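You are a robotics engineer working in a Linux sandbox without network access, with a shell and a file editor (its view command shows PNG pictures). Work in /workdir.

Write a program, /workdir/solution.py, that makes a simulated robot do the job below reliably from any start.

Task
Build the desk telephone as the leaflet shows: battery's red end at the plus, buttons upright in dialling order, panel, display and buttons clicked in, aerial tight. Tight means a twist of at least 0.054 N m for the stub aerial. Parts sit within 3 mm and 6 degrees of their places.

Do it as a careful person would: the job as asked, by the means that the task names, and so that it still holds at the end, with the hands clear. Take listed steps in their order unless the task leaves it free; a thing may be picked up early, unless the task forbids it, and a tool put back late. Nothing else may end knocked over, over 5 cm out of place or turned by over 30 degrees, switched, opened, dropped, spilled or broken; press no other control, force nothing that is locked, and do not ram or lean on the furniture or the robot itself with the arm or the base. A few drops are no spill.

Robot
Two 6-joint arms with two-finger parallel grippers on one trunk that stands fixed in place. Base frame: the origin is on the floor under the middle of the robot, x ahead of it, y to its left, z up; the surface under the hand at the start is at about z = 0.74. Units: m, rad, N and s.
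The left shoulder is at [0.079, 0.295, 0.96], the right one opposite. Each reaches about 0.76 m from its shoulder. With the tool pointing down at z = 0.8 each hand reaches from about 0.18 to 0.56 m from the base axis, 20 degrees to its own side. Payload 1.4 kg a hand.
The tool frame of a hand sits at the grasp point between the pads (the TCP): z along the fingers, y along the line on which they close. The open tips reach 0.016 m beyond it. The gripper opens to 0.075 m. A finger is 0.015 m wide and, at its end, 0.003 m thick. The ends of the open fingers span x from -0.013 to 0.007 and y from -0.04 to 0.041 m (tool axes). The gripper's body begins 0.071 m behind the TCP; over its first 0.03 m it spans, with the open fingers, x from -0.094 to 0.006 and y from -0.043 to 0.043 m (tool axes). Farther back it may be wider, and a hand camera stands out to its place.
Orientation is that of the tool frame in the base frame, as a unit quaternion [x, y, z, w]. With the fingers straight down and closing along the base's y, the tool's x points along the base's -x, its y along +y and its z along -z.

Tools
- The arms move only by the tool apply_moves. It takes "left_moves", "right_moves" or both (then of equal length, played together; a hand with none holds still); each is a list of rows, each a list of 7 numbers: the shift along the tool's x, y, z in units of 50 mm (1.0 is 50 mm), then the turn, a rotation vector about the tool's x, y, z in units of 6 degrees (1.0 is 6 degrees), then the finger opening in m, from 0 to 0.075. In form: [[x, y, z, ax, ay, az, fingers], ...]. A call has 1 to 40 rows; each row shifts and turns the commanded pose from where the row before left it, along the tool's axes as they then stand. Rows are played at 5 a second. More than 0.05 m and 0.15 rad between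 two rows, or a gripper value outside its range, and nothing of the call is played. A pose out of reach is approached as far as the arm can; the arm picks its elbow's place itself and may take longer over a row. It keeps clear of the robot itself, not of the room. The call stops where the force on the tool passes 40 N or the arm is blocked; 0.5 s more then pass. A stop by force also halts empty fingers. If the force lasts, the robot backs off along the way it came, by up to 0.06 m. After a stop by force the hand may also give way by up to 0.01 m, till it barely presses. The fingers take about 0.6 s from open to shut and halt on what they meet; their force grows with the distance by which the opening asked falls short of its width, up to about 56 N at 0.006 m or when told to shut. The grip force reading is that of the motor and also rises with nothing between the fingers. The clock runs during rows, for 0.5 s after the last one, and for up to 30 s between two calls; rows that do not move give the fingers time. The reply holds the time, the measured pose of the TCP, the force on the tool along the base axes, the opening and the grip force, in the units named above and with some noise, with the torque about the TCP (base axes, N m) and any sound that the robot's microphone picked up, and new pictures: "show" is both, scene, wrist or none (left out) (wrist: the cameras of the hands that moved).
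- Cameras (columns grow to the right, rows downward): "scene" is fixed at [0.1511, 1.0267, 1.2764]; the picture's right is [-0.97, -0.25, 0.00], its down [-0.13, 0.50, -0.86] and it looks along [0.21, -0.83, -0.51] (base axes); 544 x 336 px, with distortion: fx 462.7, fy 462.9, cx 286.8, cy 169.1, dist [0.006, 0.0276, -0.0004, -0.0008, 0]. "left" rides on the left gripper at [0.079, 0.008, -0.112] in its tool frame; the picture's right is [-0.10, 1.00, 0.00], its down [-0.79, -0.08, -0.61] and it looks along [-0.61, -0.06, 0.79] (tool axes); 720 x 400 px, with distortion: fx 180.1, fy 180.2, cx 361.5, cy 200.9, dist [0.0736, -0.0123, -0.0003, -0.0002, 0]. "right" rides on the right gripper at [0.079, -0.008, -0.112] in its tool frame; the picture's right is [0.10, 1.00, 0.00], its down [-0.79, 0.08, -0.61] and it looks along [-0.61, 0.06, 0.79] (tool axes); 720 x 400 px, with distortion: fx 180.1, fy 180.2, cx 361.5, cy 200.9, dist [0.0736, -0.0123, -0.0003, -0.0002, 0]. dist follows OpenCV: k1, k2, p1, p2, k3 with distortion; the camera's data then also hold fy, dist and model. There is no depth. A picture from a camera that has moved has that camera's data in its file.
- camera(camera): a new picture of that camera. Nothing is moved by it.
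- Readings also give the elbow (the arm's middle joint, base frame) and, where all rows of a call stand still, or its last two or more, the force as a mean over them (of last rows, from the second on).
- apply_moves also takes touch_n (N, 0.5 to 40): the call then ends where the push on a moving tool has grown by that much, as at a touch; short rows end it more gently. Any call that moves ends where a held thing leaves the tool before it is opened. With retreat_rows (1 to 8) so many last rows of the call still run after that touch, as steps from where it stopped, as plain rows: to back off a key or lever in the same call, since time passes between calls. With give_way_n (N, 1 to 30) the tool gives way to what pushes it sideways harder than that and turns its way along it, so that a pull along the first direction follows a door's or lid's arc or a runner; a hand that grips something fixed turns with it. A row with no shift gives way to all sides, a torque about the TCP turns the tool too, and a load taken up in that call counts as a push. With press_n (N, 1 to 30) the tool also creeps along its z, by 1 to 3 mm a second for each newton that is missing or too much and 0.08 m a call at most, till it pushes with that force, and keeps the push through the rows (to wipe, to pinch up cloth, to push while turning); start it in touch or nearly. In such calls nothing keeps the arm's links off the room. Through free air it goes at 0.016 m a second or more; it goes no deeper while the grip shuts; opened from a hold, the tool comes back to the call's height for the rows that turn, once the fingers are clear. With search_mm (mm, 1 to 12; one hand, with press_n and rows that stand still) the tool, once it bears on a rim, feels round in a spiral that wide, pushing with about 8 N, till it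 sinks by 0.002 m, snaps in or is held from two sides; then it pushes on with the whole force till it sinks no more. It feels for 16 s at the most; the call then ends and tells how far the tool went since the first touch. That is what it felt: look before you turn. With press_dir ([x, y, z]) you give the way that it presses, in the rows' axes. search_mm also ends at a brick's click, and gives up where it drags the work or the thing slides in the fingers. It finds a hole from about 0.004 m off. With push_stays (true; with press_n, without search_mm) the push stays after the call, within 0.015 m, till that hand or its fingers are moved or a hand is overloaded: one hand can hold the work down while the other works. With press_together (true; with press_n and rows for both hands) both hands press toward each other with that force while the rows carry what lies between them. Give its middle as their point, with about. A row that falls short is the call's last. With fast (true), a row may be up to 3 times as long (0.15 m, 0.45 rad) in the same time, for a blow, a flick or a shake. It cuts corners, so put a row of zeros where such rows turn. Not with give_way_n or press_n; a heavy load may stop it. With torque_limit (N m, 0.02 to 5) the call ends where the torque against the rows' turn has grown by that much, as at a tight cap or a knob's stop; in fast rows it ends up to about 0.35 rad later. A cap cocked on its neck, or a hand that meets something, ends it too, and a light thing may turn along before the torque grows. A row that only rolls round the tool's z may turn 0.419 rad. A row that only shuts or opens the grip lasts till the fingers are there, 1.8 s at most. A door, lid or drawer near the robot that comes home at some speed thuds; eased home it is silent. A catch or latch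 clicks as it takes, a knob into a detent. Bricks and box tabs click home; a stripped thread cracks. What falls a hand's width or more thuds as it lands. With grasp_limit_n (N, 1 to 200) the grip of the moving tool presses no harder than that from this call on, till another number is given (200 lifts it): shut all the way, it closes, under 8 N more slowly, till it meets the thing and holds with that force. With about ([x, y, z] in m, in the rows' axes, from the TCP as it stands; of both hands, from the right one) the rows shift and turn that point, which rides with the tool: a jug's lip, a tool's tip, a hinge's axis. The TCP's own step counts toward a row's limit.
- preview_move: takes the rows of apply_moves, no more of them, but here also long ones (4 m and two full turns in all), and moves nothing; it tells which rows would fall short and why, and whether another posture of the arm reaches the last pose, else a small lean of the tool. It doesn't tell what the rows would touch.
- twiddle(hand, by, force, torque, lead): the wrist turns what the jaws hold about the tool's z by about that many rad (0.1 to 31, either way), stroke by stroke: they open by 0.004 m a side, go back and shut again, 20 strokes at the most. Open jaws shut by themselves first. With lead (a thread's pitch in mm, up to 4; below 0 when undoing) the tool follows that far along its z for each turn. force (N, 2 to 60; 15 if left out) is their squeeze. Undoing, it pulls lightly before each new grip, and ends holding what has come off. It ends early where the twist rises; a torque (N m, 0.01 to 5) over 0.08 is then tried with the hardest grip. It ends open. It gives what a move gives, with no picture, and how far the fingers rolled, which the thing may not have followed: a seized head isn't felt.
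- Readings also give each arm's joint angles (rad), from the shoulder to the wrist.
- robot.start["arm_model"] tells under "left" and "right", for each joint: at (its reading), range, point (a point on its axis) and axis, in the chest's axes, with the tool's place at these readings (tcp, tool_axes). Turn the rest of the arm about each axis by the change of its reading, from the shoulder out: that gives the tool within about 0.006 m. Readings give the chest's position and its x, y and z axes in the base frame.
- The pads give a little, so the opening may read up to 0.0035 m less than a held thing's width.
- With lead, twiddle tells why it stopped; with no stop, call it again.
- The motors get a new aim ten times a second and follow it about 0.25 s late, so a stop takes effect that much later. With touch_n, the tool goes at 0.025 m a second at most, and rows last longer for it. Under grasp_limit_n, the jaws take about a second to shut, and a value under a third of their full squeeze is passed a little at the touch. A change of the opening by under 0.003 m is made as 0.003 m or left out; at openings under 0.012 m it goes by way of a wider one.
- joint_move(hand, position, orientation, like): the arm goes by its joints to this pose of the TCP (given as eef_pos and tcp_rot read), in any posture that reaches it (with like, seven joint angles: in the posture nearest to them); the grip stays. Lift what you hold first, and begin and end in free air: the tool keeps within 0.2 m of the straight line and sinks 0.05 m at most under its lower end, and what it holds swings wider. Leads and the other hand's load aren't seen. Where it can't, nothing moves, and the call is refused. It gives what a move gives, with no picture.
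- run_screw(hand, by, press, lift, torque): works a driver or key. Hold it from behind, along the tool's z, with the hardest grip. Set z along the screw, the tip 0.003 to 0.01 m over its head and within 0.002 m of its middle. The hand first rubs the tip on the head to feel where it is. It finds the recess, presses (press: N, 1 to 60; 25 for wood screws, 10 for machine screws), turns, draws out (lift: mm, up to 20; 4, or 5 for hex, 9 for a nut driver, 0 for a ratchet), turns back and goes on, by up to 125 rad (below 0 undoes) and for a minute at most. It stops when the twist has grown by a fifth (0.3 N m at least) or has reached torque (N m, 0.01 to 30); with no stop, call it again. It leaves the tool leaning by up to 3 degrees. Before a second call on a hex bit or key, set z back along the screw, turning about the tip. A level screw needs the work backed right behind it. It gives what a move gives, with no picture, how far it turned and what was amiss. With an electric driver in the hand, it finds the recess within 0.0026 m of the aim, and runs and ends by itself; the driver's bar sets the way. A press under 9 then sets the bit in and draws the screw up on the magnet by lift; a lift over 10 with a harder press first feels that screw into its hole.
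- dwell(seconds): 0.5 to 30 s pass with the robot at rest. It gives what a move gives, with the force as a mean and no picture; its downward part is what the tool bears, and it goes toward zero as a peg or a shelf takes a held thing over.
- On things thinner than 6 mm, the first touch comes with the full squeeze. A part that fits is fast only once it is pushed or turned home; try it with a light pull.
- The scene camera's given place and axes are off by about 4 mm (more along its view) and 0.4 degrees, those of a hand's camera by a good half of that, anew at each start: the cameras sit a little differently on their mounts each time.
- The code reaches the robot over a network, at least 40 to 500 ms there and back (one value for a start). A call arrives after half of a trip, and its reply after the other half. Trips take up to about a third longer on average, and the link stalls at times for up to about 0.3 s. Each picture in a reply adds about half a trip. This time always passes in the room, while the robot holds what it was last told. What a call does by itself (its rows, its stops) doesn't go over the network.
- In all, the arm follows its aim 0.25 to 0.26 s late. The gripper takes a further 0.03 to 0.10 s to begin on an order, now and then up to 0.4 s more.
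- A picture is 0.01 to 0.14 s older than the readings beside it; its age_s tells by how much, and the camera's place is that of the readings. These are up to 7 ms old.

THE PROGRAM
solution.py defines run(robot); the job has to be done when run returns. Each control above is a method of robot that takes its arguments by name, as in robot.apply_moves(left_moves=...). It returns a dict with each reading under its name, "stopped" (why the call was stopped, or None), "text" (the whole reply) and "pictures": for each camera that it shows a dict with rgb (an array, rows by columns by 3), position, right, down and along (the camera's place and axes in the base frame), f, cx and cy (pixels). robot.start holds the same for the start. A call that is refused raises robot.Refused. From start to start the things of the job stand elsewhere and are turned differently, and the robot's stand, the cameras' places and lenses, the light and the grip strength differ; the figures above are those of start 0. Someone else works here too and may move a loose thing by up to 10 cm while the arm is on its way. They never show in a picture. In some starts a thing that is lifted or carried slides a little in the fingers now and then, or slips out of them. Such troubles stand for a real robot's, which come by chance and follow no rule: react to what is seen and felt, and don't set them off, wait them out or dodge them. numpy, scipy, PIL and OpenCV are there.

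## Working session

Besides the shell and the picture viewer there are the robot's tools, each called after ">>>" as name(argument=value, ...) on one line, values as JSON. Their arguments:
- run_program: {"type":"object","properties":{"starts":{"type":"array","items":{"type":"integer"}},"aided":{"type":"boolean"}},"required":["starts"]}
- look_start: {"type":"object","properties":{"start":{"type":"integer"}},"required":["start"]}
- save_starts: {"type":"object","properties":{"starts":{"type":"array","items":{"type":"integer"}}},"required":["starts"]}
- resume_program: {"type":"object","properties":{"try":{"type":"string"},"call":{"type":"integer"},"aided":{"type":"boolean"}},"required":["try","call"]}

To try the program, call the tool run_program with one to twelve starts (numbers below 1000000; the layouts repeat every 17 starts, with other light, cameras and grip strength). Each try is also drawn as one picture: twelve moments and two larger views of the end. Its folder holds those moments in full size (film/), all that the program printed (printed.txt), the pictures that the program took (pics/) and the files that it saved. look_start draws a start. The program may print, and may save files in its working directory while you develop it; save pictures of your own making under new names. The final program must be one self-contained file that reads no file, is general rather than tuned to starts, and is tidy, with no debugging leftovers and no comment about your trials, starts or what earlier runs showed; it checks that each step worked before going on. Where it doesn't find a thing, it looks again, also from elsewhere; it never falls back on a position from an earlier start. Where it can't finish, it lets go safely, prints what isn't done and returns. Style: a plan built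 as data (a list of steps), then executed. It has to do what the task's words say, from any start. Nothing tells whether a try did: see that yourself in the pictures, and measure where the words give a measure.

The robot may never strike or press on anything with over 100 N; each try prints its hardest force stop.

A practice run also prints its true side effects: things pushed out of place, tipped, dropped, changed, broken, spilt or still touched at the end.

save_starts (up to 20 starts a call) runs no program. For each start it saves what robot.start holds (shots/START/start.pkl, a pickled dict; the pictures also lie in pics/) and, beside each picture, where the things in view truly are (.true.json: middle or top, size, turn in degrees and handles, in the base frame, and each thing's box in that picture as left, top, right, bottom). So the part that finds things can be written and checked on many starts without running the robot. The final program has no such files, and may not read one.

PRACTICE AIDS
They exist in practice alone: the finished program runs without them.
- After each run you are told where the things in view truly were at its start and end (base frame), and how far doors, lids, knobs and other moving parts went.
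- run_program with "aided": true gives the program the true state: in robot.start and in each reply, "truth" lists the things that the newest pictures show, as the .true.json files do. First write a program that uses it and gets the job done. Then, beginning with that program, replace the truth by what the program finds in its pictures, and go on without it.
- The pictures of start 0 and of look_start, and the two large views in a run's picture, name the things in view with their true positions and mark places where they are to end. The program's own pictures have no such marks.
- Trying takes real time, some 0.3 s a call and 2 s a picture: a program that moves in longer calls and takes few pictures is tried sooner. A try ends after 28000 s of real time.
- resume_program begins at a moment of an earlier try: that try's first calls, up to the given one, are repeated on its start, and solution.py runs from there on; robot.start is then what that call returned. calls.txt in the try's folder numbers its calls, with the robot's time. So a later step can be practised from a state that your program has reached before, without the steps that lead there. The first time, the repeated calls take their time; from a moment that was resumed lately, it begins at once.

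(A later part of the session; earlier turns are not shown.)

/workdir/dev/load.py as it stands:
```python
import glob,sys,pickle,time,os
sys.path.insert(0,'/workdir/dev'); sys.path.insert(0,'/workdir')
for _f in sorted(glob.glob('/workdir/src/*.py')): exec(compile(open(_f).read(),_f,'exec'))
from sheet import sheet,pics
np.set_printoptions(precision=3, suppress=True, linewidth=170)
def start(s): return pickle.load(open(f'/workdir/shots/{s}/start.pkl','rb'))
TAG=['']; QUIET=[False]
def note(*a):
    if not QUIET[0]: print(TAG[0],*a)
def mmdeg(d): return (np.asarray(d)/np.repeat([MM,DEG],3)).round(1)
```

```bash
cd /workdir; cat src/h_arm.py src/i_room.py src/j_world.py
```

```text
# ---------------------------------------------------------------- moving an arm

RESTS = {"left": flat_pose(0.24, 0.45, 1.0, 30) @ spin("y", 180), "right": shift(0.25, -0.31, 1.0) @ spin("y", 180)}


class Trouble(Exception):
    """A step did not go as it should."""


class Arm:
    """One arm. `T` is where its tool truly is; `read` and `aim` are its measured and its commanded pose."""

    def __init__(self, robot, side):
        start = robot.start
        self.robot, self.side = robot, side
        self.chain = Chain(start["arm_model"][side], pose(start["chest position"], np.array(start["chest axes"]).T))
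        self.calibration = Calibration(self.chain)
        self.sounds = ""
        self.take(start)
        self.aim, self.opening = self.read, OPEN
        self.given = self.mount = inverse(self.read) @ View(start["pictures"][side]).read
        self.held = self.hold = None

    def take(self, reply):
        self.reply = reply
        self.read = pose(reply[self.side + "_eef_pos"], Rotation.from_quat(reply[self.side + "_tcp_rot"]).as_matrix())
        self.sounds += reply.get("heard") or ""
        self.width = reply[self.side + "_width"]
        self.push = reply.get(self.side + "_mean force", reply[self.side + "_force"])[2]

    @property
    def T(self):
        return self.calibration.truth(self.read)[0]

    @property
    def clicked(self):
        return "snap" in self.sounds or "click" in self.sounds

    def command(self, aims, rest=0, **options):
        """Leads the commanded pose through the aims, in straight lines, and stays for `rest` rows."""
        rows = []
        for aim in aims:
            start, change = self.aim, gap(aim, self.aim)
            count = int(max(1, np.ceil(np.linalg.norm(change[:3]) / 0.047), np.ceil(np.linalg.norm(change[3:]) / 0.14)))
            for k in range(count):
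                step = inverse(self.aim) @ nudge(start, change * (k + 1) / count)
                along, about = step[:3, 3].round(4), rotvec(step).round(4)
                rows.append([*(along / 0.05).tolist(), *(about / (6 * DEG)).tolist(), self.opening])
                self.aim = self.aim @ pose(along, rotation(about))
        rows += [[0, 0, 0, 0, 0, 0, self.opening]] * rest
        for first in range(0, len(rows), 40):
            self.take(self.robot.apply_moves(**{self.side + "_moves": rows[first:first + 40]}, **options))
            if self.reply["stopped"] or np.linalg.norm(gap(self.aim, self.read)[:3]) > 0.05:
                if self.reply["stopped"]:
                    self.aim = self.read
                raise Trouble(f"the {self.side} arm was held up: {self.reply['stopped'] or 'out of reach'}")

    def set_fingers(self, opening, rest=3, **options):
        self.opening = float(np.clip(opening, 0, OPEN))
        self.command([], rest, **options)

    def step(self, T, rise=0.0, rest=2):
        """Moves the aim by what lies between the tool and a true pose nearby.

        With `rise` it comes down from that far above, so that the joints' friction acts alike every time.
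        """
        target = self.calibration.reading(T)
        if self.chain.solve(target)[1] < -0.12:
            raise Trouble(f"the {self.side} arm can't reach there")
        aim = nudge(self.aim, gap(target, self.read))
        if np.linalg.norm(gap(aim, target)[:3]) > 0.022:
            raise Trouble(f"something is in the {self.side} hand's way")
        self.command([shift(z=rise * share) @ aim for share in ((1, 1, 0.75, 0.5, 0.25, 0) if rise else (0,))], rest)

    def lift(self, height):
        self.command([self.calibration.reading(shift(z=height) @ self.T)])

    def error(self, T, point):
        """By how much a point of the tool has still to move to be where it is at T."""
        return apply(T, point) - apply(self.T, point)

    def settle(self, T, within=1.0, turn=1.0, point=(0, 0, TIP), tries=6):
        """Corrects till a point of the tool is `within` so many mm of where it is at T, and the tool within `turn`
        degrees. Returns whether it got there."""
        for attempt in range(tries + 1):
            error = self.error(T, point)
            askew = np.linalg.norm(gap(T, self.T)[3:]) > turn * DEG and attempt < tries / 2
            if not askew and np.linalg.norm(error * [1, 1, 0.5]) < within * MM * (1 + 0.1 * attempt):
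                return True
            if attempt < tries:
                gain = 1.0 if askew or np.linalg.norm(error) > 0.002 else 0.8
                self.step(T if askew else shift(*gain * error) @ self.T, 0.008)
                if self.push > 12:
                    raise Trouble(f"the {self.side} hand came down on something")
        return False

    def press(self, force):
        """Pushes down in steps, up to that force or till something clicks, and eases off again."""
        start, depth = self.aim, 0.0
        downward = gap(self.calibration.reading(shift(z=-0.01) @ self.T), self.read) / 0.01
        while not self.clicked and self.push < force - 1 and depth < 0.03:
            depth += np.clip((force - self.push) / 3000, 0.0015, 0.004)
            self.command([nudge(start, downward * depth)], 3)
            note('      press %.1f' % (depth / MM), self.reply.get(self.side + '_mean force'), (self.T[:3, 3] / MM).round(1), extra(self.reply))  #D
        self.command([nudge(start, downward * -0.001)], 1)


# ---------------------------------------------------------------- keeping clear of things

STAND = 0.16, 0.857  # how far ahead and how high the robot's own platform reaches


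class Relief:
    """How high things stand over each millimetre of the table, also with every thing grown sideways."""

    size = np.array([1100, 1500])
    growths = {"fine": 2, "coarse": 11, "links": 45}

    def __init__(self, mat, bodies, columns=()):
        self.origin = mat.T[:2, 3] - [0.6, 0.75]
        ahead, left = np.ix_(*(self.origin[k] + np.arange(self.size[k]) * MM for k in (0, 1)))
        x, y = ahead - mat.T[0, 3], left - mat.T[1, 3]
        table = np.where((abs(x) < 0.175) & (abs(y) < 0.43), MAT_TOP, MAT_TOP - MAT_THICKNESS)
        leaflet = np.clip((x - 0.21) * 1.75, 0, 0.28) * (abs(y) < 0.22)
        wall, clutter, stand = 2.0 * (y < -0.565), 0.12 * (y > 0.58), 0.12 * ((ahead < STAND[0]) & (abs(left) < 0.44))
        heights = (table + leaflet + wall + clutter + stand).astype(np.float32)
        outlines = [apply(body.T, corners) for body in bodies for corners in body.shape.corners] + list(columns)
        for corners in sorted(outlines, key=lambda points: points[:, 2].max()):
            cv2.fillConvexPoly(heights, cv2.convexHull(np.array(self.cells(corners)[::-1], np.int32).T.copy()),
                               float(corners[:, 2].max()))
        self.maps = {name: cv2.dilate(heights, np.ones((2 * grow + 1,) * 2, np.uint8))
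                     for name, grow in self.growths.items()}

    def cells(self, points):
        return tuple(np.clip(np.rint((points[..., k] - self.origin[k]) / MM), 0, self.size[k] - 1).astype(np.int32)
                     for k in (0, 1))

    def over(self, name, poses, points):
        """For each pose, the least height of the points (given in its axes) over what is below them."""
        placed = (points.astype(np.float32) @ poses[:, :3, :3].transpose(0, 2, 1).astype(np.float32)
                  + poses[:, None, :3, 3].astype(np.float32))
        return (placed[..., 2] - self.maps[name][self.cells(placed)]).min(1)

    def links_clear(self, chain, q):
        frames, spots = chain.links(q), chain.points
        least = [self.over("links", frames[link], np.array(points)) for link, points in (
            (3, np.linspace(spots[2], spots[3], 5)), (4, [spots[3], 2 * spots[4] - chain.wrist]),
            (6, [chain.wrist, (2 * chain.wrist + chain.tool[:3, 3]) / 3]))]
        return np.min(least, axis=0) - 0.045

    def clearance(self, arm, tools, q, opening, fine=True):
        """How high each of the tool's poses keeps the arm over everything, less the margins its bulkier parts need."""
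        fingers, body = hand_points(round(opening / MM))
        read = arm.chain.forward(q)
        corners = body @ read[:, :3, :3].transpose(0, 2, 1) + read[:, None, :3, 3]
        off_stand = np.linalg.norm(np.maximum(corners[..., ::2] - STAND, 0), axis=-1).min(1) - 0.02
        return np.min([self.over("fine" if fine else "coarse", tools, fingers), self.over("coarse", tools, body) - 0.004,
                       self.links_clear(arm.chain, q), off_stand], axis=0)


# ---------------------------------------------------------------- what is where

def blueness(view):
    return view.blue * 300


def laid_flat(shape, T):
    """T set down on the mat, on the side that is nearest to being the lowest."""
    axis = np.argmax(abs(T[2, :3]))
    upward = T[:3, axis] * np.sign(T[2, axis])
    if shape is AERIAL.shape and axis < 2:
        upward = unit(UP - T[2, 2] * T[:3, 2]) - np.tan(2.5 * DEG) * T[:3, 2]
    turn = rotation(unit(np.cross(upward, UP)) * angle_between(upward, UP) * DEG) @ T[:3, :3]
    middle = apply(T, shape.middle)
    return pose(np.r_[(middle - turn @ shape.middle)[:2], MAT_TOP - (shape.hull @ turn[2]).min()], turn)


class World:
    """The mat, the parts and the arms, all in a frame that is tied to the mat."""

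    def __init__(self, robot):
        self.robot = robot
        self.arms = {side: Arm(robot, side) for side in ("left", "right")}
        self.parts = all_parts()
        self.phone = self.parts["base"]
        self.mat = Body(MAT, shift(0.48, 0.03, MAT_TOP))
        self.fixtures = []

    def find_mat(self, arm, picture):
        """Finds the mat in a hand's picture from high above."""
        view = View(picture)
        view.blocked = gripper_mask(view, view.read @ inverse(arm.mount), arm.width)
        self.mat.T = shift(*-overlap(view, self.mat, spread([120, 120, 1], 0.1))[:2]) @ self.mat.T
        for _ in range(2):
            self.mat.T = shift(*(view.read - self.locate(arm, picture, learn=False).T)[:2, 3]) @ self.mat.T

    def find_fingers(self, arm, views):
        """Learns how the hand's camera sits on the gripper, from pictures of the open fingers."""
        fingers = Body(gripper(round(OPEN / MM)), np.eye(4), spread(3, 0.25))
        adjust([view.from_hand(arm.given) for view in views], [fingers], (6, 4, 3, 2, 1.5, 1))
        change = arm.mount @ inverse(arm.given) @ fingers.T
        arm.mount = inverse(fingers.T) @ arm.given
        arm.calibration.move_tool(change)

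    def lying(self, but=()):
        """The parts that are known to lie on the table."""
        held = [arm.held for arm in self.arms.values()]
        return [part for part in self.parts.values()
                if part.T is not None and not part.fitted and part not in held and part not in but]

    def other(self, arm):
        return self.arms["left" if arm.side == "right" else "right"]

    def relief(self, arm, but=()):
        """What stands in an arm's way while the other one is at rest."""
        return Relief(self.mat, self.lying(but), [apply(RESTS[self.other(arm).side], hand_points(75)[1] * 1.3) + UP])

    def locate(self, arm, picture, learn=True):
        """Works out from the mat and the parts where a hand's picture was taken, and lets the arm learn from that."""
        view = View(picture)
        view.arm, view.picture = arm, picture
        read = view.read @ inverse(arm.given)
        tool, doubt = arm.calibration.truth(read)
        expected = view.T = tool @ arm.mount
        A = lever(tool, view.T)
        view.blocked = gripper_mask(view, tool, arm.width)
        view.blockers = self.lying() + ([Body(arm.held.shape, tool @ arm.hold)] if arm.held else [])
        view.doubt = 4 * A @ doubt @ A.T + spread(2, 0.3)
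        if np.trace(doubt[3:, 3:]) > (0.5 * DEG) ** 2:
            view.T = nudge(view.T, overlap(view, self.mat, view.doubt / 2))
        self.dbg = view.T  #D
        adjust([view], [self.mat], (4, 3, 2), blueness, {view: expected})
        adjust([view], [self.mat], (2, 1.5, 1, 1), believed={view: expected})
        view.mat_tone = self.mat_tone(view)
        phone = self.sight_parts(view, expected)
        fitted = view.T
        if learn:
            information = np.linalg.inv(view.sure) - np.linalg.inv(view.doubt)
            unbiased = nudge(view.T, np.linalg.solve(information + np.linalg.inv(spread(100, 20)),
                                                     np.linalg.solve(view.doubt, gap(view.T, expected))))
            arm.calibration.learn(read, unbiased @ inverse(arm.mount), A.T @ information @ A)
            view.T = arm.calibration.truth(read)[0] @ arm.mount
        if phone:
            self.phone.T, self.phone.leeway = view.T @ inverse(fitted) @ phone.T, phone.sure
        view.doubt = None
        return view

    def locate_anew(self, views):
        """Locates earlier pictures once more, from the beginning and with the parts that are now known."""
        for arm in self.arms.values():
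            arm.calibration = Calibration(arm.chain)
        return [self.locate(view.arm, view.picture) for view in views]

    def mat_tone(self, view):
        """The colour that the mat has in a picture."""
        points = apply(self.mat.T, grid(np.arange(-0.16, 0.17, 0.01), np.arange(-0.42, 0.43, 0.01), [0]))
        points = points[view.shows(points)]
        points = points[np.argsort(np.linalg.norm(points - view.T[:3, 3], axis=1))[:1200]][None]
        if not points.size:
            raise Trouble("the mat is not in sight")
        blue = view.sample(points, view.blue)[0]
        return np.median(view.sample(points, view.tones)[0, blue >= 0.6 * np.percentile(blue, 90)], axis=0)

    def sight_parts(self, view, expected):
        """Fits a picture to the mat and the parts nearby at once, and notes in `view.support` how well it bears out
        those that it shows. Returns the phone as seen, or None if that doesn't show."""
        marks = {part: Body(part.shape, part.T, part.leeway) for part in self.lying()
                 if np.linalg.norm(part.middle - view.T[:3, 3]) < 0.27 + part.shape.radius}
        trial, phone = copy.copy(view), marks.get(self.phone)
        trial.blockers = [marks.get(body, body) for body in view.blockers]
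        if phone:
            planar = np.diag([1.0, 1, 0, 0, 0, 1])
            phone.T = laid_flat(phone.shape, phone.T)
            phone.doubt = planar @ phone.doubt @ planar + spread(0.3, [0.15, 0.15, 0.1])
        believed = {trial: expected, **{body: body.T for body in marks.values()}}
        shifts = grid(np.arange(-3, 4), np.arange(-8, 9), [0], [0], [0], [0]) * MM
        scores = -(shifts @ np.linalg.inv(view.sure + spread(1.5, 5)) * shifts).sum(1)
        scores += sum(agreement([trial], body, shifts, 8)[0] for body in marks.values() if body is not phone)
        trial.T = nudge(trial.T, -shifts[scores.argmax()])
        if phone:
            change, gain, amount = snap([trial], phone, 7)
            A = lever(view.T, phone.T)
            likely = change @ np.linalg.solve(phone.doubt + A @ view.sure @ A.T, change) < 12
            if amount > 60 and gain > 0.03 and (likely or gain * amount > 25):
                phone.T = nudge(phone.T, change)
                phone.doubt = phone.doubt + spread([5, 5, 0], [0, 0, 3]) * (not likely)
        supports, amounts = adjust([trial], [*marks.values(), self.mat], (2, 2, 1.5, 1, 1), believed=believed)
        view.support = {part: support for part, support, amount in zip(marks, supports, amounts)
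                        if amount > (60 if part is self.phone else 16)}
        note('      seen mat %.2f' % supports[-1], (shifts[scores.argmax()][:2] / MM), 'cam', mmdeg(gap(trial.T, expected)), ' '.join('%s:%d' % (p.name.split()[-1][:4], 100 * v) for p, v in view.support.items()), phone and mmdeg(gap(phone.T, believed[phone]))[[0, 1, 5]])  #D
        view.T, view.sure = trial.T, trial.sure
        return phone if view.support.get(self.phone, 0) > 0.35 else None

    def look(self, arm, learn=True):
        view = self.locate(arm, self.robot.camera(camera=arm.side)["pictures"][arm.side], learn)
        arm.read = view.read @ inverse(arm.given)
        return view

    def resting(self, shape, T):
        """The ways in which a shape may rest about T: on the mat, aslant on its edge or beside it. Also returns by how
        much (mm) their heights are in doubt."""
        T = laid_flat(shape, T)
        middle = apply(T, shape.middle) - self.mat.T[:3, 3]
        beyond = abs(middle[:2]) - MAT.high[:2]
        outward = np.eye(3)[beyond.argmax()] * np.sign(middle)
        reaches = (apply(T, shape.hull) - self.mat.T[:3, 3]) @ outward - MAT.high[beyond.argmax()]
        if beyond.max() < -0.008 or reaches.max() < 0.003:
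            return [T], 0.4
        edge = self.mat.T[:3, 3] + middle * [1, 1, 0] - outward * beyond.max()
        slant = np.cross(UP, outward) * np.arcsin(min(0.5, MAT_THICKNESS / reaches.max()))
        aslant = pose(edge, rotation(slant)) @ shift(*-edge) @ T
        aslant = shift(*(apply(T, shape.middle) - apply(aslant, shape.middle))[:2]) @ aslant
        ways = (T, beyond.max() < 0.004), (aslant, reaches.min() < 0), (shift(z=-MAT_THICKNESS) @ T, reaches.min() > -0.004)
        return [way for way, possible in ways if possible], 2.0

    def refit(self, part, views, reach=6):
        """Fits a lying part to the pictures, near where it is believed. Returns how well they bear it out."""
        ways, give = self.resting(part.shape, part.T)
        radius, fits = part.shape.radius / MM, []
        for T in ways:
            part.T = shift(z=part.raised) @ T
            part.T = nudge(part.T, snap(views, part, reach + 3 * (give > 1))[0])
            A = lever(pose(part.middle), part.T)
            part.doubt = A @ spread([4, 4, give], [60 * give / radius, 60 * give / radius, 200 / radius]) @ A.T
            fits.append((adjust(views, [part], (2, 2, 1.5, 1, 1))[0][0], part.T))
        (support, part.T), part.doubt = max(fits, key=lambda fit: fit[0]), None
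        part.trust(1)
        return support

    def fit_held(self, arm, view, doubt=None):
        """Fits the held part to a picture, given how it may lie off about the pinch. Returns the hold and its support."""
        own = view.from_hand(arm.mount)
        own.blockers = [Body(gripper(round(arm.width / MM)), np.eye(4))]
        pinch = lever(shift(z=TIP / 2), arm.hold)
        body = Body(arm.held.shape, arm.hold, None if doubt is None else pinch @ doubt @ pinch.T)
        support = adjust([own], [body], (1,) if doubt is None else (3, 2, 1.5, 1, 1))[0][0]
        return body.T, support

    def watch_held(self, arm, view):
        """Keeps the known hold unless the picture shows that the part has slid or pivoted between the jaws."""
        before = self.fit_held(arm, view)[1]
        downward = np.r_[arm.T[2, :3] * [1, 0, 1], 0, 0, 0] * 2 * MM
        hold, after = self.fit_held(arm, view, spread([0.5, 0.3, 0.5], [0.4, 2, 0.4]) + np.outer(downward, downward))
        note('      held %.2f -> %.2f' % (before, after), mmdeg(gap(hold, arm.hold)))  #D
        if after > before + 0.1:
            arm.hold = hold
        return max(before, after)

    def travel(self, arm, goal):
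        """Takes the hand, with what it holds, over everything else to a pose in free air."""
        relief, start, routes = self.relief(arm), arm.T, []
        outward = unit((start[:3, 3] + goal[:3, 3] - 2 * arm.chain.points[0]) * [1, 1, 0])
        load = apply(arm.hold, arm.held.shape.points[::4]) if arm.held else None
        lowest = min(start[2, 3], goal[2, 3])
        for inward, rise in sorted(itertools.product((0, 0.03, 0.08), (0, 0.015, 0.03, 0.05, 0.08, 0.12, 0.17)), key=sum):
            corners = np.array([start, *(shift(*-inward * outward[:2], max(0, lowest + rise - T[2, 3])) @ T
                                         for T in (start, goal)), goal])
            q, room = arm.calibration.postures(corners)
            if room[1:].min() < -0.1 or inward and corners[1:3, 0, 3].min() < 0.24:
                continue
            legs = [np.linspace(a, b, 2 + int(abs(b - a).max() / 0.04)) for a, b in zip(q, q[1:])]
            tools = arm.calibration.model(legs[1], False)
            free = relief.clearance(arm, tools, legs[1], max(arm.opening, arm.width), False).min()
            if arm.held:
                free = min(free, relief.over("coarse", tools, load).min())
            routes.append((max(free, -0.2), legs))
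            if free > 0.012:
                break
        if not routes:
            raise Trouble(f"the {arm.side} arm can't get there")
        aims = []
        for leg in max(routes, key=lambda route: route[0])[1]:
            if abs(leg[-1] - leg[0]).max() > 0.003:
                aims += spaced(arm.chain.forward(leg)) + [arm.chain.forward(leg[-1])]
        arm.command(aims + [arm.calibration.reading(goal)])


def spaced(poses):
    """Some of a close sequence of poses, the last among them, about a row apart."""
    lengths = np.cumsum([0] + [max(np.linalg.norm(step[:3]) / 0.04, np.linalg.norm(step[3:]) / 0.12)
                               for step in map(gap, poses[1:], poses)])
    marks = np.linspace(0, lengths[-1], 2 + int(lengths[-1]))[1:]
    index = np.clip(np.searchsorted(lengths, marks), 1, len(poses) - 1)
    return [nudge(poses[k], gap(poses[k], poses[k - 1]) * (mark - lengths[k]) / (lengths[k] - lengths[k - 1]))
            for mark, k in zip(marks, index)]
```

```bash
cd /workdir; cat src/k_find.py src/ka_read.py | cut -c1-170
```

```text
# ---------------------------------------------------------------- finding parts in pictures

class Overhead:
    """Pictures laid over each other on a level plane, as maps of tints and of edges in cells of 2 mm."""

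    cell = 2 * MM

    def __init__(self, views, low, high, height):
        self.low, self.size = low, np.array([fft.next_fast_len(int(n / 4)) * 4 for n in (high - low) / self.cell + 4])
        xs, ys = (low[k] + (np.arange(self.size[k] // 4) * 4 + 1.5) * self.cell for k in (0, 1))
        points = grid(xs, ys, [height]).reshape(len(xs), len(ys), 3)
        fine, coarse = tuple(self.size[::-1] * 2), tuple(self.size[::-1])
        total, weights = 0.0, 1e-3
        for view in views:
            pixels = cv2.resize(view.project(points).astype(np.float32), fine)
            clear = cv2.remap(1 - view.blocked, pixels, None, cv2.INTER_NEAREST)
            sight = view.T[:3, 3] - points
            weight = cv2.resize((0.04 * sight[..., 2] / np.linalg.norm(sight, axis=2) ** 3).astype(np.float32) ** 2, coarse)
            weight *= cv2.resize(cv2.erode(clear, np.ones((5, 5))), coarse, interpolation=cv2.INTER_NEAREST)
            tones = cv2.remap(view.tones, pixels, None, cv2.INTER_LINEAR)
            dx, dy = (cv2.Sobel(tones, -1, *order, scale=1 / 8) for order in ((0, 1), (1, 0)))
            xx, xy, yy = (cv2.transform(product, np.ones((1, 3))) for product in (dx * dx, dx * dy, dy * dy))
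            edges = np.dstack([xx - yy, 2 * xy]) / (xx + yy + 0.003)[..., None]
            edges, tones = (cv2.resize(image, coarse, interpolation=cv2.INTER_AREA) for image in (edges, tones))
            total, weights = total + np.dstack([view.tints(tones), edges]) * weight[..., None], weights + weight
        self.spectra = fft.rfft2(np.moveaxis(total / weights[..., None], 2, 0).astype(np.float32))

    def sweep(self, channel, points, weights):
        """For every cell, the weighted sum of a map at points round it."""
        kernel = np.zeros(self.size, np.float32)
        np.add.at(kernel, tuple(np.rint(-points[:, :2].T / self.cell).astype(int) % self.size[:, None]), weights)
        return self.spectra[channel] * fft.rfft2(kernel)

    def match(self, kind, side, height):
        """For every cell, how well a part lying on that side has its middle there, and the yaw at which it does."""
        centred = side @ shift(*-kind.shape.middle)
        corners = apply(centred, kind.shape.hull)[:, :2]
        corners = corners[ConvexHull(corners).vertices]
        outline, normals = [], []
        for a, b in zip(corners, np.roll(corners, -1, axis=0)):
            count = int(round(np.linalg.norm(b - a) / MM))
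            outline += [(*a + (b - a) * (k + 0.5) / count, 0) for k in range(count)]
            normals += [np.arctan2(*(b - a)[::-1]) + np.pi / 2] * count
        if kind in (BASE, PANEL):
            level = abs(kind.shape.points[:, 2] - height * MM) < MM
            outline = apply(centred, kind.shape.points[level])
            normals = np.arctan2(*kind.shape.tangents[level, 1::-1].T) + np.pi / 2
        steps = 1 if len(kind.twins) > 2 and side[2, 2] > 0.5 else int(np.pi * kind.shape.radius / 0.004) * 2
        best, yaws = np.zeros(self.size), np.zeros(self.size)
        for yaw in np.arange((steps + 1) // 2 if kind in (BUTTON, AERIAL, HANDSET, BOARD) else steps) * 360 / steps:
            turn, doubled = spin("z", yaw), 2 * (np.array(normals) + yaw * DEG)
            edges = sum(self.sweep(-2 + k, apply(turn, outline), wave(doubled) / len(outline))
                        for k, wave in enumerate((np.cos, np.sin)))
            tints = sum(self.sweep(tint, apply(turn @ centred, points), 1 / len(points) / len(kind.paint))
                        for points, tint in kind.paint)
            score = fft.irfft2(edges, self.size) * fft.irfft2(tints, self.size) ** 2
            yaws[score > best], best = yaw, np.maximum(score, best)
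        return best, yaws


def nearest(views, point, count):
    """The pictures that show a point from nearest."""
    views = [view for view in views if view.shows(point[None])[0]]
    return sorted(views, key=lambda view: np.linalg.norm(view.T[:3, 3] - point))[:count]


def painted(part, views):
    """How well the pictures show a part's tints."""
    shares = []
    for points, tint in part.kind.paint:
        points = apply(part.T, points)
        found = np.concatenate([[]] + [view.tints(view.sample(points[None], view.tones)[0])[view.shows(points), tint]
                                       for view in views])
        shares += [found.mean()] if len(found) else []
    return np.mean(shares) if shares else 0.0


def covered(bodies, points):
    """Which points lie within the outline of one of the bodies, seen from above."""
    inside = np.zeros(len(points), bool)
    for body in bodies:
        planes = ConvexHull(apply(body.T, body.shape.hull)[:, :2]).equations
        inside |= (points[:, :2] @ planes[:, :2].T + planes[:, 2]).max(1) < 0.005
    return inside


class Finder:
    """Searches a stretch of the table, as some pictures show it, for parts that are not yet accounted for."""

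    def __init__(self, world, views, middle=None, span=1.0):
        self.world, self.views = world, views
        centre = world.mat.T[:2, 3]
        middle = centre if middle is None else middle[:2]
        self.low = np.maximum(middle - span, centre - MAT.high[:2] - 0.04)
        self.high = np.minimum(middle + span, centre + MAT.high[:2] + 0.06)
        self.overhead = functools.lru_cache(None)(
            lambda height: Overhead(views, self.low - 0.05, self.high + 0.05, MAT_TOP + height * MM))

    def candidates(self, kind, count):
        """The places (x, y) that look most like a kind's middle, with the yaw for each of its sides."""
        scores, yaws = map(np.array, zip(*(self.overhead(height).match(kind, side, height) for side, height in kind.sides)))
        ahead = self.low[0] - 0.05 + np.arange(scores.shape[1]) * Overhead.cell - self.world.mat.T[0, 3]
        score = scores.max(0) * (1 - 0.5 * ramp(abs(ahead), 0.18, 0.2))[:, None]
        cells = np.argwhere((score > 0.06) & (score == cv2.dilate(score, np.ones((11, 11)))))
        places = self.low - 0.05 + cells * Overhead.cell
        free = ((places > self.low) & (places < self.high)).all(1) & ~covered(self.world.lying() + self.world.fixtures, places)
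        order = [k for k in np.argsort(-score[tuple(cells.T)]) if free[k]][:count]
        return [(places[k], yaws[:, cells[k, 0], cells[k, 1]], score[tuple(cells[k])]) for k in order]

    def examine(self, kind, place, yaws):
        """The best fit of a kind about a place, with its merit."""
        views, fits = nearest(self.views, np.r_[place, MAT_TOP + 0.01], 4), [(0.0, None)]
        for view in views:
            view.blockers = self.world.lying()
        for (side, _), yaw in zip(kind.sides, yaws):
            for turn in {BASE: (0, 90, 180, 270), BUTTON: (0, 90), PANEL: (0, 180), AERIAL: (0, 180)}.get(kind, (0,)):
                trial = Part("", kind)
                trial.T, trial.raised = flat_pose(*place, 0, yaw + turn) @ side @ shift(*-kind.shape.middle), side[2, 3]
                fits.append((self.world.refit(trial, views, 22 if kind is BASE else 5) * painted(trial, views), trial))
        return max(fits, key=lambda fit: fit[0])

    def find(self, parts):
        """Gives the parts, which are all of one kind, the best places that are convincing."""
        kind = parts[0].kind
        candidates = self.candidates(kind, len(parts) + 3 + len(parts) // 2)
        fits = [self.examine(kind, place, yaws) for place, yaws, _ in candidates]
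        note(parts[0].name, ' '.join('%.2f/%.2f' % (c[2], f[0]) for c, f in zip(candidates, fits)))  #D
        waiting = list(parts)
        fits = [(merit * likeness ** 0.3, trial) for (merit, trial), (*_, likeness) in zip(fits, candidates)]
        for merit, trial in sorted(fits, key=lambda fit: -fit[0]):
            if waiting and merit > 0.25 and not covered(self.world.lying(), trial.middle[None])[0]:
                part = waiting.pop(0)
                part.T, part.raised, part.leeway = trial.T, trial.raised, trial.leeway


# ---------------------------------------------------------------- reading the buttons

# The signs on the buttons' tops in cells of half a millimetre; each of them is underlined.
SIGNS = {"1 2 3 4 5 6": """
.....++.... ...++++.... ....+++.... .......++.. ..+++++++.. .....++....
...+###.... ..######+.. ..+######.. .....+###+. .+#######+. ...+####+..
.+#####.... .###+++##+. .##+...##+. .....####+. .+#+....... ..+##++##+.
.#+.+##.... .##+...###. .++....+##. ....+####+. .+#+....... .+#+....+..
....+##.... .......+##. .......+##. ...+#+###+. .+#+....... .##........
....+##.... .......##+. .......##.. ...##++##+. .+#++++.... .##..++....
....+##.... ......+##.. ....++##... ..##+..##+. .+#######.. .##+####+..
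....+##.... .....+##... ....####... .+#+...##+. .+#+...+#+. .###+++##+.
....+##.... ....###.... .......##+. .##+..+##+. ........##. .##+...+##.
....+##.... ...##+..... ........##. +###++####+ ........##. .##.....##.
....+##.... ..##+...... ........##. ########### ........##. .##.....##.
....+##.... .###+...... .##....+##. .....+###+. .##....+##. .+#+...+##.
.+++###+++. .####++###. .+##+.+##+. ......+##+. .+##+++##.. ..##+.+##+.
.+########+ +#########. ...#####... .......##.. ...+###+... ...+####+..
""", "7 8 9 * 0 #": """
.+++++++++. ....+++.... ....+++.... ........... ....+++.... ...........
+#########. ..#######.. ..######+.. ........... ..+#####+.. ....#...+#.
.+++++####. .+##...##+. .###+++##+. ........... ..##+.+##.. ....#...++.
......+##+. .##+...+##. .##+...+##. ........... .+#+...+#+. ...++...#+.
......+##.. .##+...+##. .##....+##. ....+#+.... .##.....##. .++##+++##+
......##+.. ..##...##.. .##....+##. ....+#+.... .##.....##. .+###++##+.
.....+##... ...##+##... .##+...###. ....+#+.... .##.....##. ...#...++..
.....##+... ..+#####+.. .+##+++###. +#++###++#+ .##.....##. ...#...++..
....+##.... .+##...##+. ..+####+##. +#########+ .##.....##. ..+#...#+..
....##+.... .##.....##. ....++..##. ..++###++.. .##.....##. +#########.
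...+##..... .##.....##. .......+#+. ...#####... .##.....##. .+#+..##+..
...+##..... .##+...+##. .+#+...##+. ..+##+##+.. .+#+...+#+. ..#...++...
...##+..... .+##+.+##+. .+##+++##.. .+##+.+##+. ..##+++##.. .+#...#+...
...##+..... ...#####... ...####+... ..+#...#+.. ...+###+... .++...#....
""", "call": """
............+++............
........+++#####+++........
....+++#############+++....
...+###################+...
..+#####################+..
..+#####################+..
.+#######+++++++++#######+.
.+#####++.........++#####+.
.#####+.............+#####.
+#####+.............+#####+
+####+...............+####+
.++##+...............+##++.
...++.................++...
...........................
"""}
FLIPS = [shift(*BUTTON.shape.middle) @ turn @ shift(*-BUTTON.shape.middle)
         for turn in (np.eye(4), spin("z", 180), spin("x", 180), spin("y", 180))]
CERTAIN = 12.0


@functools.lru_cache(maxsize=None)
def inks():
    """For each key, how much darker than the rest its top is, in 28 by 41 cells."""
    tops = {}
    for keys, drawing in SIGNS.items():
        for key, rows in zip(keys.split(), zip(*map(str.split, drawing.strip().splitlines()))):
            top, half = np.zeros((28, 41), np.float32), len(rows[0]) // 2
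            top[5:19, 20 - half:21 + half] = [[".+#".index(cell) / 2 for cell in row] for row in rows]
            top[23:25, 13:28] = [[1], [1 if key == "call" else 0.35]]
            tops[key] = top * (-1 if key == "call" else 1)
    return np.dstack([tops[key] for key in KEYS])


def legible(view, part, T):
    """The evidence for each key's sign, against a blank, on the top of a button at T (None if that doesn't show)."""
    rows, columns = np.mgrid[3:26, 5:36]
    points = apply(T, np.dstack([(columns - 20) / 2, (13.5 - rows) / 2, 17 + 0 * rows]) * MM)
    probes = points[::11, ::15].reshape(-1, 3)
    if (unit(view.T[:3, 3] - probes[4]) @ T[:3, 2] < 0.3 or not view.shows(probes).all()
            or view.hidden(probes, [part]).any()):
        return None
    pixels = view.project(probes)
    scale = np.c_[(pixels[5] - pixels[3]) / 30, (pixels[7] - pixels[1]) / 22]
    if np.linalg.svd(scale)[1][1] < 0.25:
        return None
    offsets = grid(*[range(-7, 8)] * 2)[:, ::-1] @ scale.T
    blur = np.exp(-0.5 * (offsets ** 2).sum(1) / 0.95 ** 2).reshape(15, 15)
    tops = cv2.filter2D(inks(), -1, blur / blur.sum())
    light = view.sample(points).mean(2).ravel()
    light /= np.percentile(light, 80) + 1
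    rows, columns = rows.ravel(), columns.ravel()
    shading = np.linalg.qr(np.c_[rows * 0 + 1, rows, columns, np.exp((3 - rows) / 1.5), np.exp((rows - 25) / 1.0)])[0]
    models = -np.hstack([tops[rows + down, columns + right] for down in range(-2, 3) for right in range(-2, 3)])
    light, models = (values - shading @ (shading.T @ values) for values in (light, models))
    overlaps, sizes = light @ models, (models ** 2).sum(0)
    depth = np.clip(overlaps / sizes, 0.45, 1.1)
    misfits = (light @ light - 2 * depth * overlaps + depth ** 2 * sizes).reshape(25, -1).min(0)
    grain = len(light) * 0.025 ** 2
    return len(light) * abs(np.linalg.det(scale)) / 12 * np.log((light @ light + grain) / (misfits + grain))


def read_button(view, part):
    """Adds what a picture shows to a button's evidence for each key and each of the four ways round."""
    if np.linalg.norm(view.T[:3, 3] - part.middle) > 0.25 or not view.shows(part.middle[None])[0]:
        return
    own = copy.copy(view)
    own.blockers = [body for body in view.blockers if body is not part]
    seen = Body(part.shape, part.T, spread(1.5, 1))
    if adjust([own], [seen], (1.5, 1, 1))[0][0] < 0.35:
        return
    green = view.tints(view.sample(apply(seen.T, BUTTON.paint[0][0])[None], view.tones))[..., GREEN].mean()
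    part.evidence[list(KEYS).index("call")] += CERTAIN * np.clip(4 * green - 1, -1, 1)
    for end in (0, 2):
        votes = [legible(own, part, seen.T @ flip) for flip in FLIPS[end:end + 2]]
        if votes[0] is not None and votes[1] is not None:
            floor = max(np.max(votes), 0) - CERTAIN
            part.evidence[:, end:end + 2] += np.maximum(np.transpose(votes), floor) - max(floor, 0)


def name_buttons(world):
    """Gives the loose buttons the names and the ways round that suit the evidence best.

    Each gets `margins`: by how much it is sure which end is its top, and which button it is and which way it faces.
    """
    loose = [part for part in world.parts.values() if part.kind is BUTTON and not part.fitted]
    places = [(part.name, part.seat) for part in loose]
    keys = [list(KEYS).index(name.split()[1]) for name, _ in places]
    scores = np.array([part.evidence.max(1)[keys] for part in loose]).reshape(len(loose), len(loose))

    def best(table):
        pairs = linear_sum_assignment(table, maximize=True)
        return pairs[1], table[pairs].sum()

    choice, total = best(scores)
    for k, (part, j) in enumerate(zip(loose, choice)):
        part.name, part.seat = places[j]
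        world.parts[part.name] = part
        way = part.evidence[keys[j]].argmax()
        part.evidence = part.evidence[:, np.arange(4) ^ way]
        part.T = part.T if part.T is None else part.T @ FLIPS[way]
        others = scores.copy()
        others[k, j] -= 1000
        own = part.evidence[keys[j]]
        part.margins = own[0] - own[2:].max(), min(own[0] - own[1:].max(), total - best(others)[1])
```

```bash
cd /workdir; cat src/l_route.py src/m_skills.py src/n_survey.py; cat dev/t_plan.py dev/data.py
```

```text
# ---------------------------------------------------------------- choosing grips, and places to grip anew

HOVER = 0.03
Hop = collections.namedtuple("Hop", "cost arm start grip end release")


def effort(world, arm, relief, kind, poses, spare, seated=False):
    """For each pose of a part and each of its grips, what it costs the arm to hold it so (inf where it can't).

    The fingers are taken to stand `spare` (m) wider than the part.
    """
    tools = poses[:, None] @ kind.tools
    lean = np.degrees(np.arccos(np.clip(-tools[..., 2, 2], -1, 1)))
    steepest = 60 if kind is AERIAL and not seated else 46 if not seated else 2 if kind is AERIAL else 32
    costs = np.full(lean.shape, np.inf)
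    for width in np.unique(kind.widths):
        index = np.nonzero((lean < steepest) & (abs(tools[..., 2, 1]) < 0.4) & (kind.widths == width))
        q, room = arm.calibration.postures(tools[index])
        index, q, room = tuple(i[room > 0.02] for i in index), q[room > 0.02], room[room > 0.02]
        if len(q):
            room = np.minimum(room, arm.calibration.postures(shift(z=HOVER) @ tools[index])[1])
            free = relief.clearance(arm, tools[index], q, min(OPEN, width + spare))
            cost = ((1.0 if seated else 0.4) * (lean[index] / 40) ** 2 + 8 * np.maximum(0, 0.25 - room) ** 2
                    + 0.3 * np.maximum(0, 1 - free / 0.004) + kind.costs[index[1]])
            costs[index] = np.where((room > 0.0) & (free > (-0.001 if seated else 0.0005)), cost, np.inf)
    return costs


def free_places(world, relief, part):
    """Poses on the mat where the part can be set down: as it lies now, or on a side that is nearer to upright."""
    shape = part.shape
    now = laid_flat(shape, part.T)
    sides = [laid_flat(shape, T) for T in (np.eye(4), spin("x", 90), spin("x", -90))]
    sides = [now] * int(now[2, 2] < 0.5 and part.kind is BUTTON) + sides[:3 if now[2, 2] < -0.5 else 1]
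    places = []
    for side in sides:
        side = shift(*-apply(side, shape.middle)[:2]) @ side
        outline = apply(side, grid(*(np.linspace(a, b, 2 + int((b - a) / 0.02)) for a, b in zip(shape.low, shape.high))))
        outline = np.unique(np.round(outline * [1, 1, 0], 4), axis=0)
        spots = grid(np.arange(-0.15, 0.1, 0.025), np.arange(-0.4, 0.41, 0.025)) + world.mat.T[:2, 3]
        turns = np.array([spin("z", yaw) for yaw in range(0, 360, 20)])
        poses = (np.array([shift(x, y, MAT_TOP) for x, y in spots])[:, None] @ turns).reshape(-1, 4, 4)
        corners = outline @ poses[:, :3, :3].transpose(0, 2, 1) + poses[:, None, :3, 3] - world.mat.T[:3, 3]
        free = (abs(corners[..., :2]) < MAT.high[:2] - 0.012).all((1, 2)) & (relief.over("coarse", poses, outline) > -MM)
        places.append(poses[free] @ shift(z=-MAT_TOP) @ side)
    return np.concatenate(places)


def toppling(kind, costs):
    """Setting-down costs, given that a button may be let go leaning a little. Also returns the grips to pose by."""
    grip = np.arange(costs.shape[1])
    steps = np.array([0, -1, 1, -2, 2] if kind is BUTTON else [0])
    others = grip // len(ALL_ROUND) * len(ALL_ROUND) + (grip + steps[:, None]) % len(ALL_ROUND)
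    options = costs[:, others] + 0.25 * abs(steps)[:, None]
    return options.min(1), others[options.argmin(1), grip]


def first_hop(world, part, goal, seated=True):
    """The first of the fewest and easiest carries that bring a part to a goal.

    `start` and `end` are the part's poses before and after the carry. `release` is None if that ends at
    the goal, else the grip whose tool pose is used to set the part down.
    """
    kind, arms = part.kind, list(world.arms.values())
    reliefs = [world.relief(arm, but=[part]) for arm in arms]
    starts, goals = part.T @ kind.twins, goal @ kind.twins

    def table(poses, spare, seated=False):
        return np.array([effort(world, arm, relief, kind, poses, spare, seated) for arm, relief in zip(arms, reliefs)])

    picking, ending = table(starts, 0.012), table(goals, 0.007, seated)
    holding, ends, releases = ending.min(1), goals[ending.argmin(1)], np.full(ending.shape[::2], -1)
    if (picking.min(1) + holding).min() > 1.8:
        places = free_places(world, reliefs[0], part)
        spots = places[:, :2, 3]
        detour = np.linalg.norm(spots - part.T[:2, 3], axis=1) + np.linalg.norm(spots - goal[:2, 3], axis=1)
        crowded = reliefs[0].maps["links"][reliefs[0].cells(places[:, :3, 3])] > MAT_TOP + MM
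        taking = table(places, 0.012)
        setting, posed = map(np.array, zip(*(toppling(kind, costs) for costs in taking)))
        for _ in range(3):
            onward = (taking + holding[:, None]).min((0, 2))
            if len(kind.twins) > 2:
                spot = np.unique(spots.round(3), axis=0, return_inverse=True)[1]
                onward = minimum(onward, spot, spot)
            total = setting + (onward + 1.0 + detour + 0.15 * crowded)[:, None]
            best, better = total.argmin(1), total.min(1) < holding
            holding = np.minimum(holding, total.min(1))
            ends[better] = places[best[better]]
            releases[better] = np.take_along_axis(posed, best[:, None], 1)[:, 0][better]
    total = picking + holding[:, None]
    a, twin, grip = np.unravel_index(total.argmin(), total.shape)
    if not np.isfinite(total.min()):
        raise Trouble(f"no way is open to move the {part.name}")
    return Hop(total.min(), arms[a], starts[twin], grip, ends[a, grip], releases[a, grip] if releases[a, grip] >= 0 else None)


# ---------------------------------------------------------------- taking, setting down and fitting

def clear_way(world, arm):
    """Sends the other arm to its rest."""
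    other = world.other(arm)
    if np.linalg.norm(other.T[:3, 3] - RESTS[other.side][:3, 3]) > 0.04:
        world.travel(other, RESTS[other.side])


def headroom(part, T, tool):
    """How far the tool has to rise for the fingers to be well above a part at T."""
    return max(HOVER, apply(T, part.shape.hull)[:, 2].max() + 0.022 - apply(tool, (0, 0, TIP))[2])


def take(world, part, hop):
    """Grips a lying part, learns how it sits in the fingers and lifts it a little."""
    arm, width = hop.arm, part.kind.widths[hop.grip]
    grip = inverse(part.T) @ hop.start @ part.kind.tools[hop.grip]
    clear_way(world, arm)
    arm.opening = min(OPEN, width + (0.03 if part.kind is AERIAL and part.T[2, 2] > 0.9 else 0.012))
    world.travel(arm, shift(z=headroom(part, part.T, part.T @ grip)) @ part.T @ grip)
    T0 = part.T  #D
    support = world.refit(part, [world.look(arm)])
    note(' take', part.name, arm.side, 'lean %.0f' % angle_between(arm.T[:3, 2], -UP), 'sup %.2f' % support, mmdeg(gap(part.T, T0)))  #D
    if support < 0.35:
        raise Trouble(f"the {part.name} is not where it was")
    arm.step(shift(z=0.010) @ part.T @ grip)
    arm.settle(part.T @ grip, 1.2, 1.2)
    e = mmdeg(gap(arm.T, part.T @ grip))  #D
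    arm.set_fingers(0, 4)
    if not -0.004 < arm.width - width < 0.0015:
        raise Trouble(f"the fingers missed the {part.name}")
    view = world.look(arm)
    off = gap(inverse(arm.T) @ part.T @ grip, np.eye(4)) * [1, 0, 1, 0, 1, 0]
    arm.held, arm.hold = part, nudge(np.eye(4), off) @ inverse(grip)
    level = np.r_[np.cross(arm.T[2, :3], [0, 1, 0]), 0, 0, 0] * 1.5 * MM
    H = arm.hold  #D
    upright = np.r_[arm.T[2, :3], 0, 0, 0] * np.sqrt(arm.calibration.truth(arm.read)[1][2, 2])
    arm.hold, support = world.fit_held(arm, view, spread(0.3, 0.4) + np.outer(level, level) + np.outer(upright, upright))
    note('   grip', e, 'w %.1f' % (arm.width / MM), 'sup %.2f' % support, mmdeg(gap(arm.hold, H)), 'sz %.2f' % (arm.calibration.truth(arm.read)[1][2, 2] ** .5 / MM))  #D
    arm.lift(0.025)


def let_go(arm, spare):
    arm.set_fingers(arm.width + spare)
    part, arm.held = arm.held, None
    arm.lift(headroom(part, arm.T @ arm.hold, arm.T))


def set_down(world, part, hop):
    """Sets the held part down on the mat."""
    arm, tool = hop.arm, hop.end @ part.kind.tools[hop.release]

    def resting(T):
        return shift(z=MAT_TOP - apply(T @ arm.hold, part.shape.hull)[:, 2].min()) @ T

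    world.travel(arm, shift(z=0.02) @ resting(tool))
    world.watch_held(arm, world.look(arm))
    arm.step(shift(z=0.004) @ resting(tool))
    arm.step(shift(z=-0.0005) @ resting(arm.T))
    note('   put', 'z %.1f' % ((arm.T[2, 3] - resting(arm.T)[2, 3]) / MM), arm.push, 'tilt %.0f' % angle_between((arm.T @ arm.hold)[:3, 2], UP))  #D
    part.T = laid_flat(part.shape, arm.T @ arm.hold)
    let_go(arm, 0.012)


def insert(world, part, hop, wrong=(0, 0)):
    """Brings the held part into its seat on the phone."""
    arm, phone = hop.arm, world.phone
    seat = inverse(phone.T) @ hop.end

    def above(height):
        return shift(z=height) @ phone.T @ seat @ inverse(arm.hold)

    def sight(free=True):
        """Looks at the phone and the held part; returns how the part lies off its seat."""
        view = world.look(arm, free)
        world.watch_held(arm, view)
        off = gap(view.T @ inverse(arm.mount) @ arm.hold, phone.T @ seat)
        note('    sight off', mmdeg(off), 'push', arm.push)  #D
        return off

    world.travel(arm, above(part.depth + 0.016))
    sight()
    for attempt in range(4):
        arm.step(above(part.depth + 0.005), 0.008 * (attempt > 0))
        sight()
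        n = world.robot.n  #D
        arm.settle(shift(*np.multiply(wrong, MM * (attempt == 0))) @ above(part.depth + 0.003), 0.6, 0.8, arm.hold[:3, 3])
        note('    settled in', world.robot.n - n, mmdeg(gap(arm.T @ arm.hold, above(part.depth + 0.003) @ arm.hold)))  #D
        arm.sounds, lag = "", arm.aim[:3, 3] - arm.read[:3, 3]
        arm.step(shift(z=arm.error(above(part.depth - 0.0055), arm.hold[:3, 3])[2]) @ arm.T)
        note('    kin', mmdeg(gap(arm.T @ arm.hold, above(0) @ arm.hold)), extra(arm.reply), 'lag', lag / MM)  #D
        if sight(False)[2] < part.depth - 0.002:
            break
        arm.lift(0.012)
    else:
        raise Trouble(f"the {part.name} does not go in")
    arm.press(26 if part.clicks else 5)
    sight(False)  #D


def leave(world, part, arm):
    """Lets go of a part in its seat, which from now on counts as one with the phone."""
    phone = world.phone
    let_go(arm, 0.007)
    note('   lag', (arm.aim[:3, 3] - arm.read[:3, 3]) / MM)  #D
    part.T = phone.T @ part.seat
    view = world.look(arm); part.T = phone.T @ part.seat; view.blockers = [phone]; s1 = adjust([view], [part], (1,))[0][0]; part.doubt = spread(2, 3)  #D
    s2 = adjust([view], [part], (3, 2, 1.5, 1, 1))[0][0]; part.doubt = None; note('   done seated %.2f free %.2f' % (s1, s2), mmdeg(gap(part.T, phone.T @ part.seat)))  #D
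    phone.shape, part.fitted = phone.shape.joined(part.shape, part.seat), True


def poke(world, point, force):
    """Presses on a point of the phone with the shut fingertips. Returns whether something clicked."""
    arms, poses = list(world.arms.values()), world.phone.T @ shift(*point) @ SPOT.twins
    costs = np.array([effort(world, arm, world.relief(arm), SPOT, poses, 0.0, True) for arm in arms])
    if not np.isfinite(costs.min()):
        raise Trouble("no hand can press there")
    a, twin, grip = np.unravel_index(costs.argmin(), costs.shape)
    arm, touch = arms[a], inverse(world.phone.T) @ poses[twin] @ SPOT.tools[grip]
    clear_way(world, arm)
    arm.opening = 0.0
    world.travel(arm, shift(z=HOVER) @ world.phone.T @ touch)
    world.look(arm)
    arm.settle(shift(z=0.006) @ world.phone.T @ touch, 1.5, 3)
    arm.sounds = ""
    arm.step(shift(z=-0.006) @ arm.T)
    arm.press(force)
    arm.lift(HOVER)
    return arm.clicked


# ---------------------------------------------------------------- looking round

# For the right hand, and mirrored for the left: from the mat's middle ahead and sideways (m), height, yaw, pitch
SURVEY = [(-0.06, -0.26, 0.89, 0, -10), (0.0, -0.34, 0.86, -60, 0), (0.03, -0.30, 0.85, 10, 20),
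          (-0.03, -0.29, 0.85, 85, -10), (-0.09, -0.16, 0.85, -60, -15), (0.02, -0.12, 0.85, 25, 10),
          (-0.06, -0.06, 0.86, 75, -5)]


def viewpoint(world, arm, ahead, sideways, height, yaw, pitch):
    """The tool's pose for a look at the mat, drawn toward the shoulder as far as the reach demands."""
    wanted = flat_pose(*(world.mat.T[:2, 3] + [ahead, sideways]), height, yaw) @ spin("y", 180 - pitch)
    homeward = np.r_[0.33, arm.chain.points[0, 1], height] - wanted[:3, 3]
    poses = np.array([shift(*share * homeward) @ wanted for share in np.linspace(0, 1, 21)])
    q, room = arm.calibration.postures(poses)
    free = world.relief(arm).clearance(arm, poses, q, OPEN, False)
    return poses[np.argmax((room > 0.1) & (free > 0.02))]


def look_round(world, arm, stops):
    """Pictures from several viewpoints, with the fingers open."""
    clear_way(world, arm)
    arm.opening, mirror, views = OPEN, -1 if arm.side == "left" else 1, []
    for ahead, sideways, height, yaw, pitch in stops:
        world.travel(arm, viewpoint(world, arm, ahead, sideways * mirror, height, yaw * mirror, pitch))
        views.append(world.look(arm))
    return views
import sys,gc; sys.path.insert(0,'/workdir/dev')
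from data import *
QUIET[0]=True
ORDER=['speaker','battery','board','panel','display']+['button '+k for k in 'call 1 2 3 4 5 6 7 8 9 * 0 #'.split()]+['aerial','handset']
def world(s):
    W,vs,truth=cached(s); B=[p for p in W.lying() if p.kind is BUTTON]
    for v in vs:
        for p in B: read_button(v,p)
    for n,t in truth.items():
        if n.startswith('button'):
            p=min(B,key=lambda p:np.linalg.norm(p.middle-t['centre'])); T=tpose(p.shape,t)
            p.evidence[list(KEYS).index(n[7:]),np.argmin([np.linalg.norm(gap(p.T@F,T)[3:]) for F in FLIPS])]+=200
    name_buttons(W); b=W.parts['board']
    if abs(wrap(yaw_of(b.T)+90))>90: b.T=b.T@spin('z',180)
    return W
def lean(T): return angle_between(T[:3,2],-UP)
def simulate(W):
    o=[]
    for n in ORDER:
        p=W.parts[n]; t=''
        try:
            for _ in range(6):
                h=first_hop(W,p,W.phone.T@p.seat); t+=h.arm.side[0]; p.T=h.end
                if h.release is None: break
            t+='%.0f'%(lean(h.end@p.kind.tools[h.grip])/10)
        except Trouble as e: t+='!!'
        W.phone.shape,p.fitted=W.phone.shape.joined(p.shape,p.seat),True; o.append(n.split()[-1][:3]+':'+t)
    return o
if __name__=='__main__':
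  for s in map(int,sys.argv[2:]):
    W=world(s); t0=time.time(); print(s,'mat',W.mat.T[:2,3].round(2),'base',W.phone.T[:2,3].round(2),int(yaw_of(W.phone.T)),end=' ')
    if sys.argv[1]=='m':
        T=bench_place(W)
        if T is not None:
            print('->',T[:2,3].round(2),int(yaw_of(T)),'%.0fs'%(time.time()-t0),end=' ')
            W.phone.T=T
    print(*simulate(W),'%.0fs'%(time.time()-t0),flush=True); del W; gc.collect()
"recorded surveys: raw(s) -> start, [(side, picture)], truth"
from load import *
from pv import files
NAMES={'telephone base':'base','phone cell pack':'battery','round loudspeaker':'speaker','main circuit board':'board','cordless handset':'handset','keypad panel':'panel','display unit':'display','call button':'button call','star button':'button *','hash button':'button #'}
NAMES.update({f'number {w} button':f'button {k}' for k,w in enumerate('zero one two three four five six seven eight nine'.split())})
def raw(s):
    d=sorted(glob.glob(f'/workdir/runs/01[78]_start{s}'))[-1]; st,log=pickle.load(open(d+'/rec.pkl','rb')); F=files(d); out=[]; truth={}
    for t in st['truth']: truth[t['name']]=t
    for k,(n,kw,r) in enumerate(log,1):
        for t in r.get('truth') or []: truth.setdefault(t['name'],t)
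        if n=='camera':
            p=dict(r['pictures'][kw['camera']]); p['rgb']=cv2.imread(F[k])[...,::-1].copy(); out.append((kw['camera'],p))
    return st,out,{NAMES.get(k,'aerial' if 'aerial' in k else k):v for k,v in truth.items()}
KINDS=(BASE,PANEL,HANDSET,BOARD,DISPLAY,BATTERY,SPEAKER,AERIAL,BUTTON)
def detect(W,vs,kinds=KINDS):
    F=Finder(W,vs)
    for p in W.parts.values(): p.T=None
    for kind in kinds: F.find([p for p in W.parts.values() if p.kind is kind])
def located(s):
    st,ps,truth=raw(s); q=QUIET[0]; QUIET[0]=True
    class R: start=st
    W=World(R); W.find_mat(W.arms['left'],st['pictures']['left']); vs=[]
    for k,(side,p) in enumerate(ps[:14]):
        vs.append(W.locate(W.arms[side],p))
        if k in(6,13): W.find_fingers(W.arms[side],vs[-7:])
    detect(W,vs)
    for p in W.lying(): p.trust(5)
    vs=W.locate_anew(vs); QUIET[0]=q
    detect(W,vs)
    vs+=[W.locate(W.arms[side],p) for side,p in ps[14:]]
    d=np.r_[W.mat.T[:2,3]-(np.array(truth['board']['centre'][:2])+[-.1185,.2048]),0]
    for t in truth.values(): t['centre']=np.array(t['centre'])+d
    return W,vs,truth
def cached(s,fresh=False):
    f=f'/tmp/loc{s}.pkl'
    if fresh or not os.path.exists(f):
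        W,vs,truth=located(s)
        for v in vs:
            for k in ('smooth','blue','tones','support','picture'): v.__dict__.pop(k,0)
            v.blockers=[]
        for a in W.arms.values(): a.robot=None; a.reply=None
        pickle.dump((W.mat.T,W.arms,vs,truth,{n:(p.T,p.raised,p.leeway) for n,p in W.parts.items()}),open(f,'wb'))
    T,arms,vs,truth,P=pickle.load(open(f,'rb'))
    W=World.__new__(World); W.arms=arms; W.parts=all_parts(); W.phone=W.parts['base']; W.mat=Body(MAT,T); W.fixtures=[]
    for n,p in W.parts.items(): p.T,p.raised,p.leeway=P[n]
    for v in vs: v.blockers=W.lying()
    return W,vs,truth
def tpose(shape,t): return flat_pose(*t['centre'],t['yaw'])@spin('x',90*(t['tilt']>45))@shift(*-shape.middle)
```

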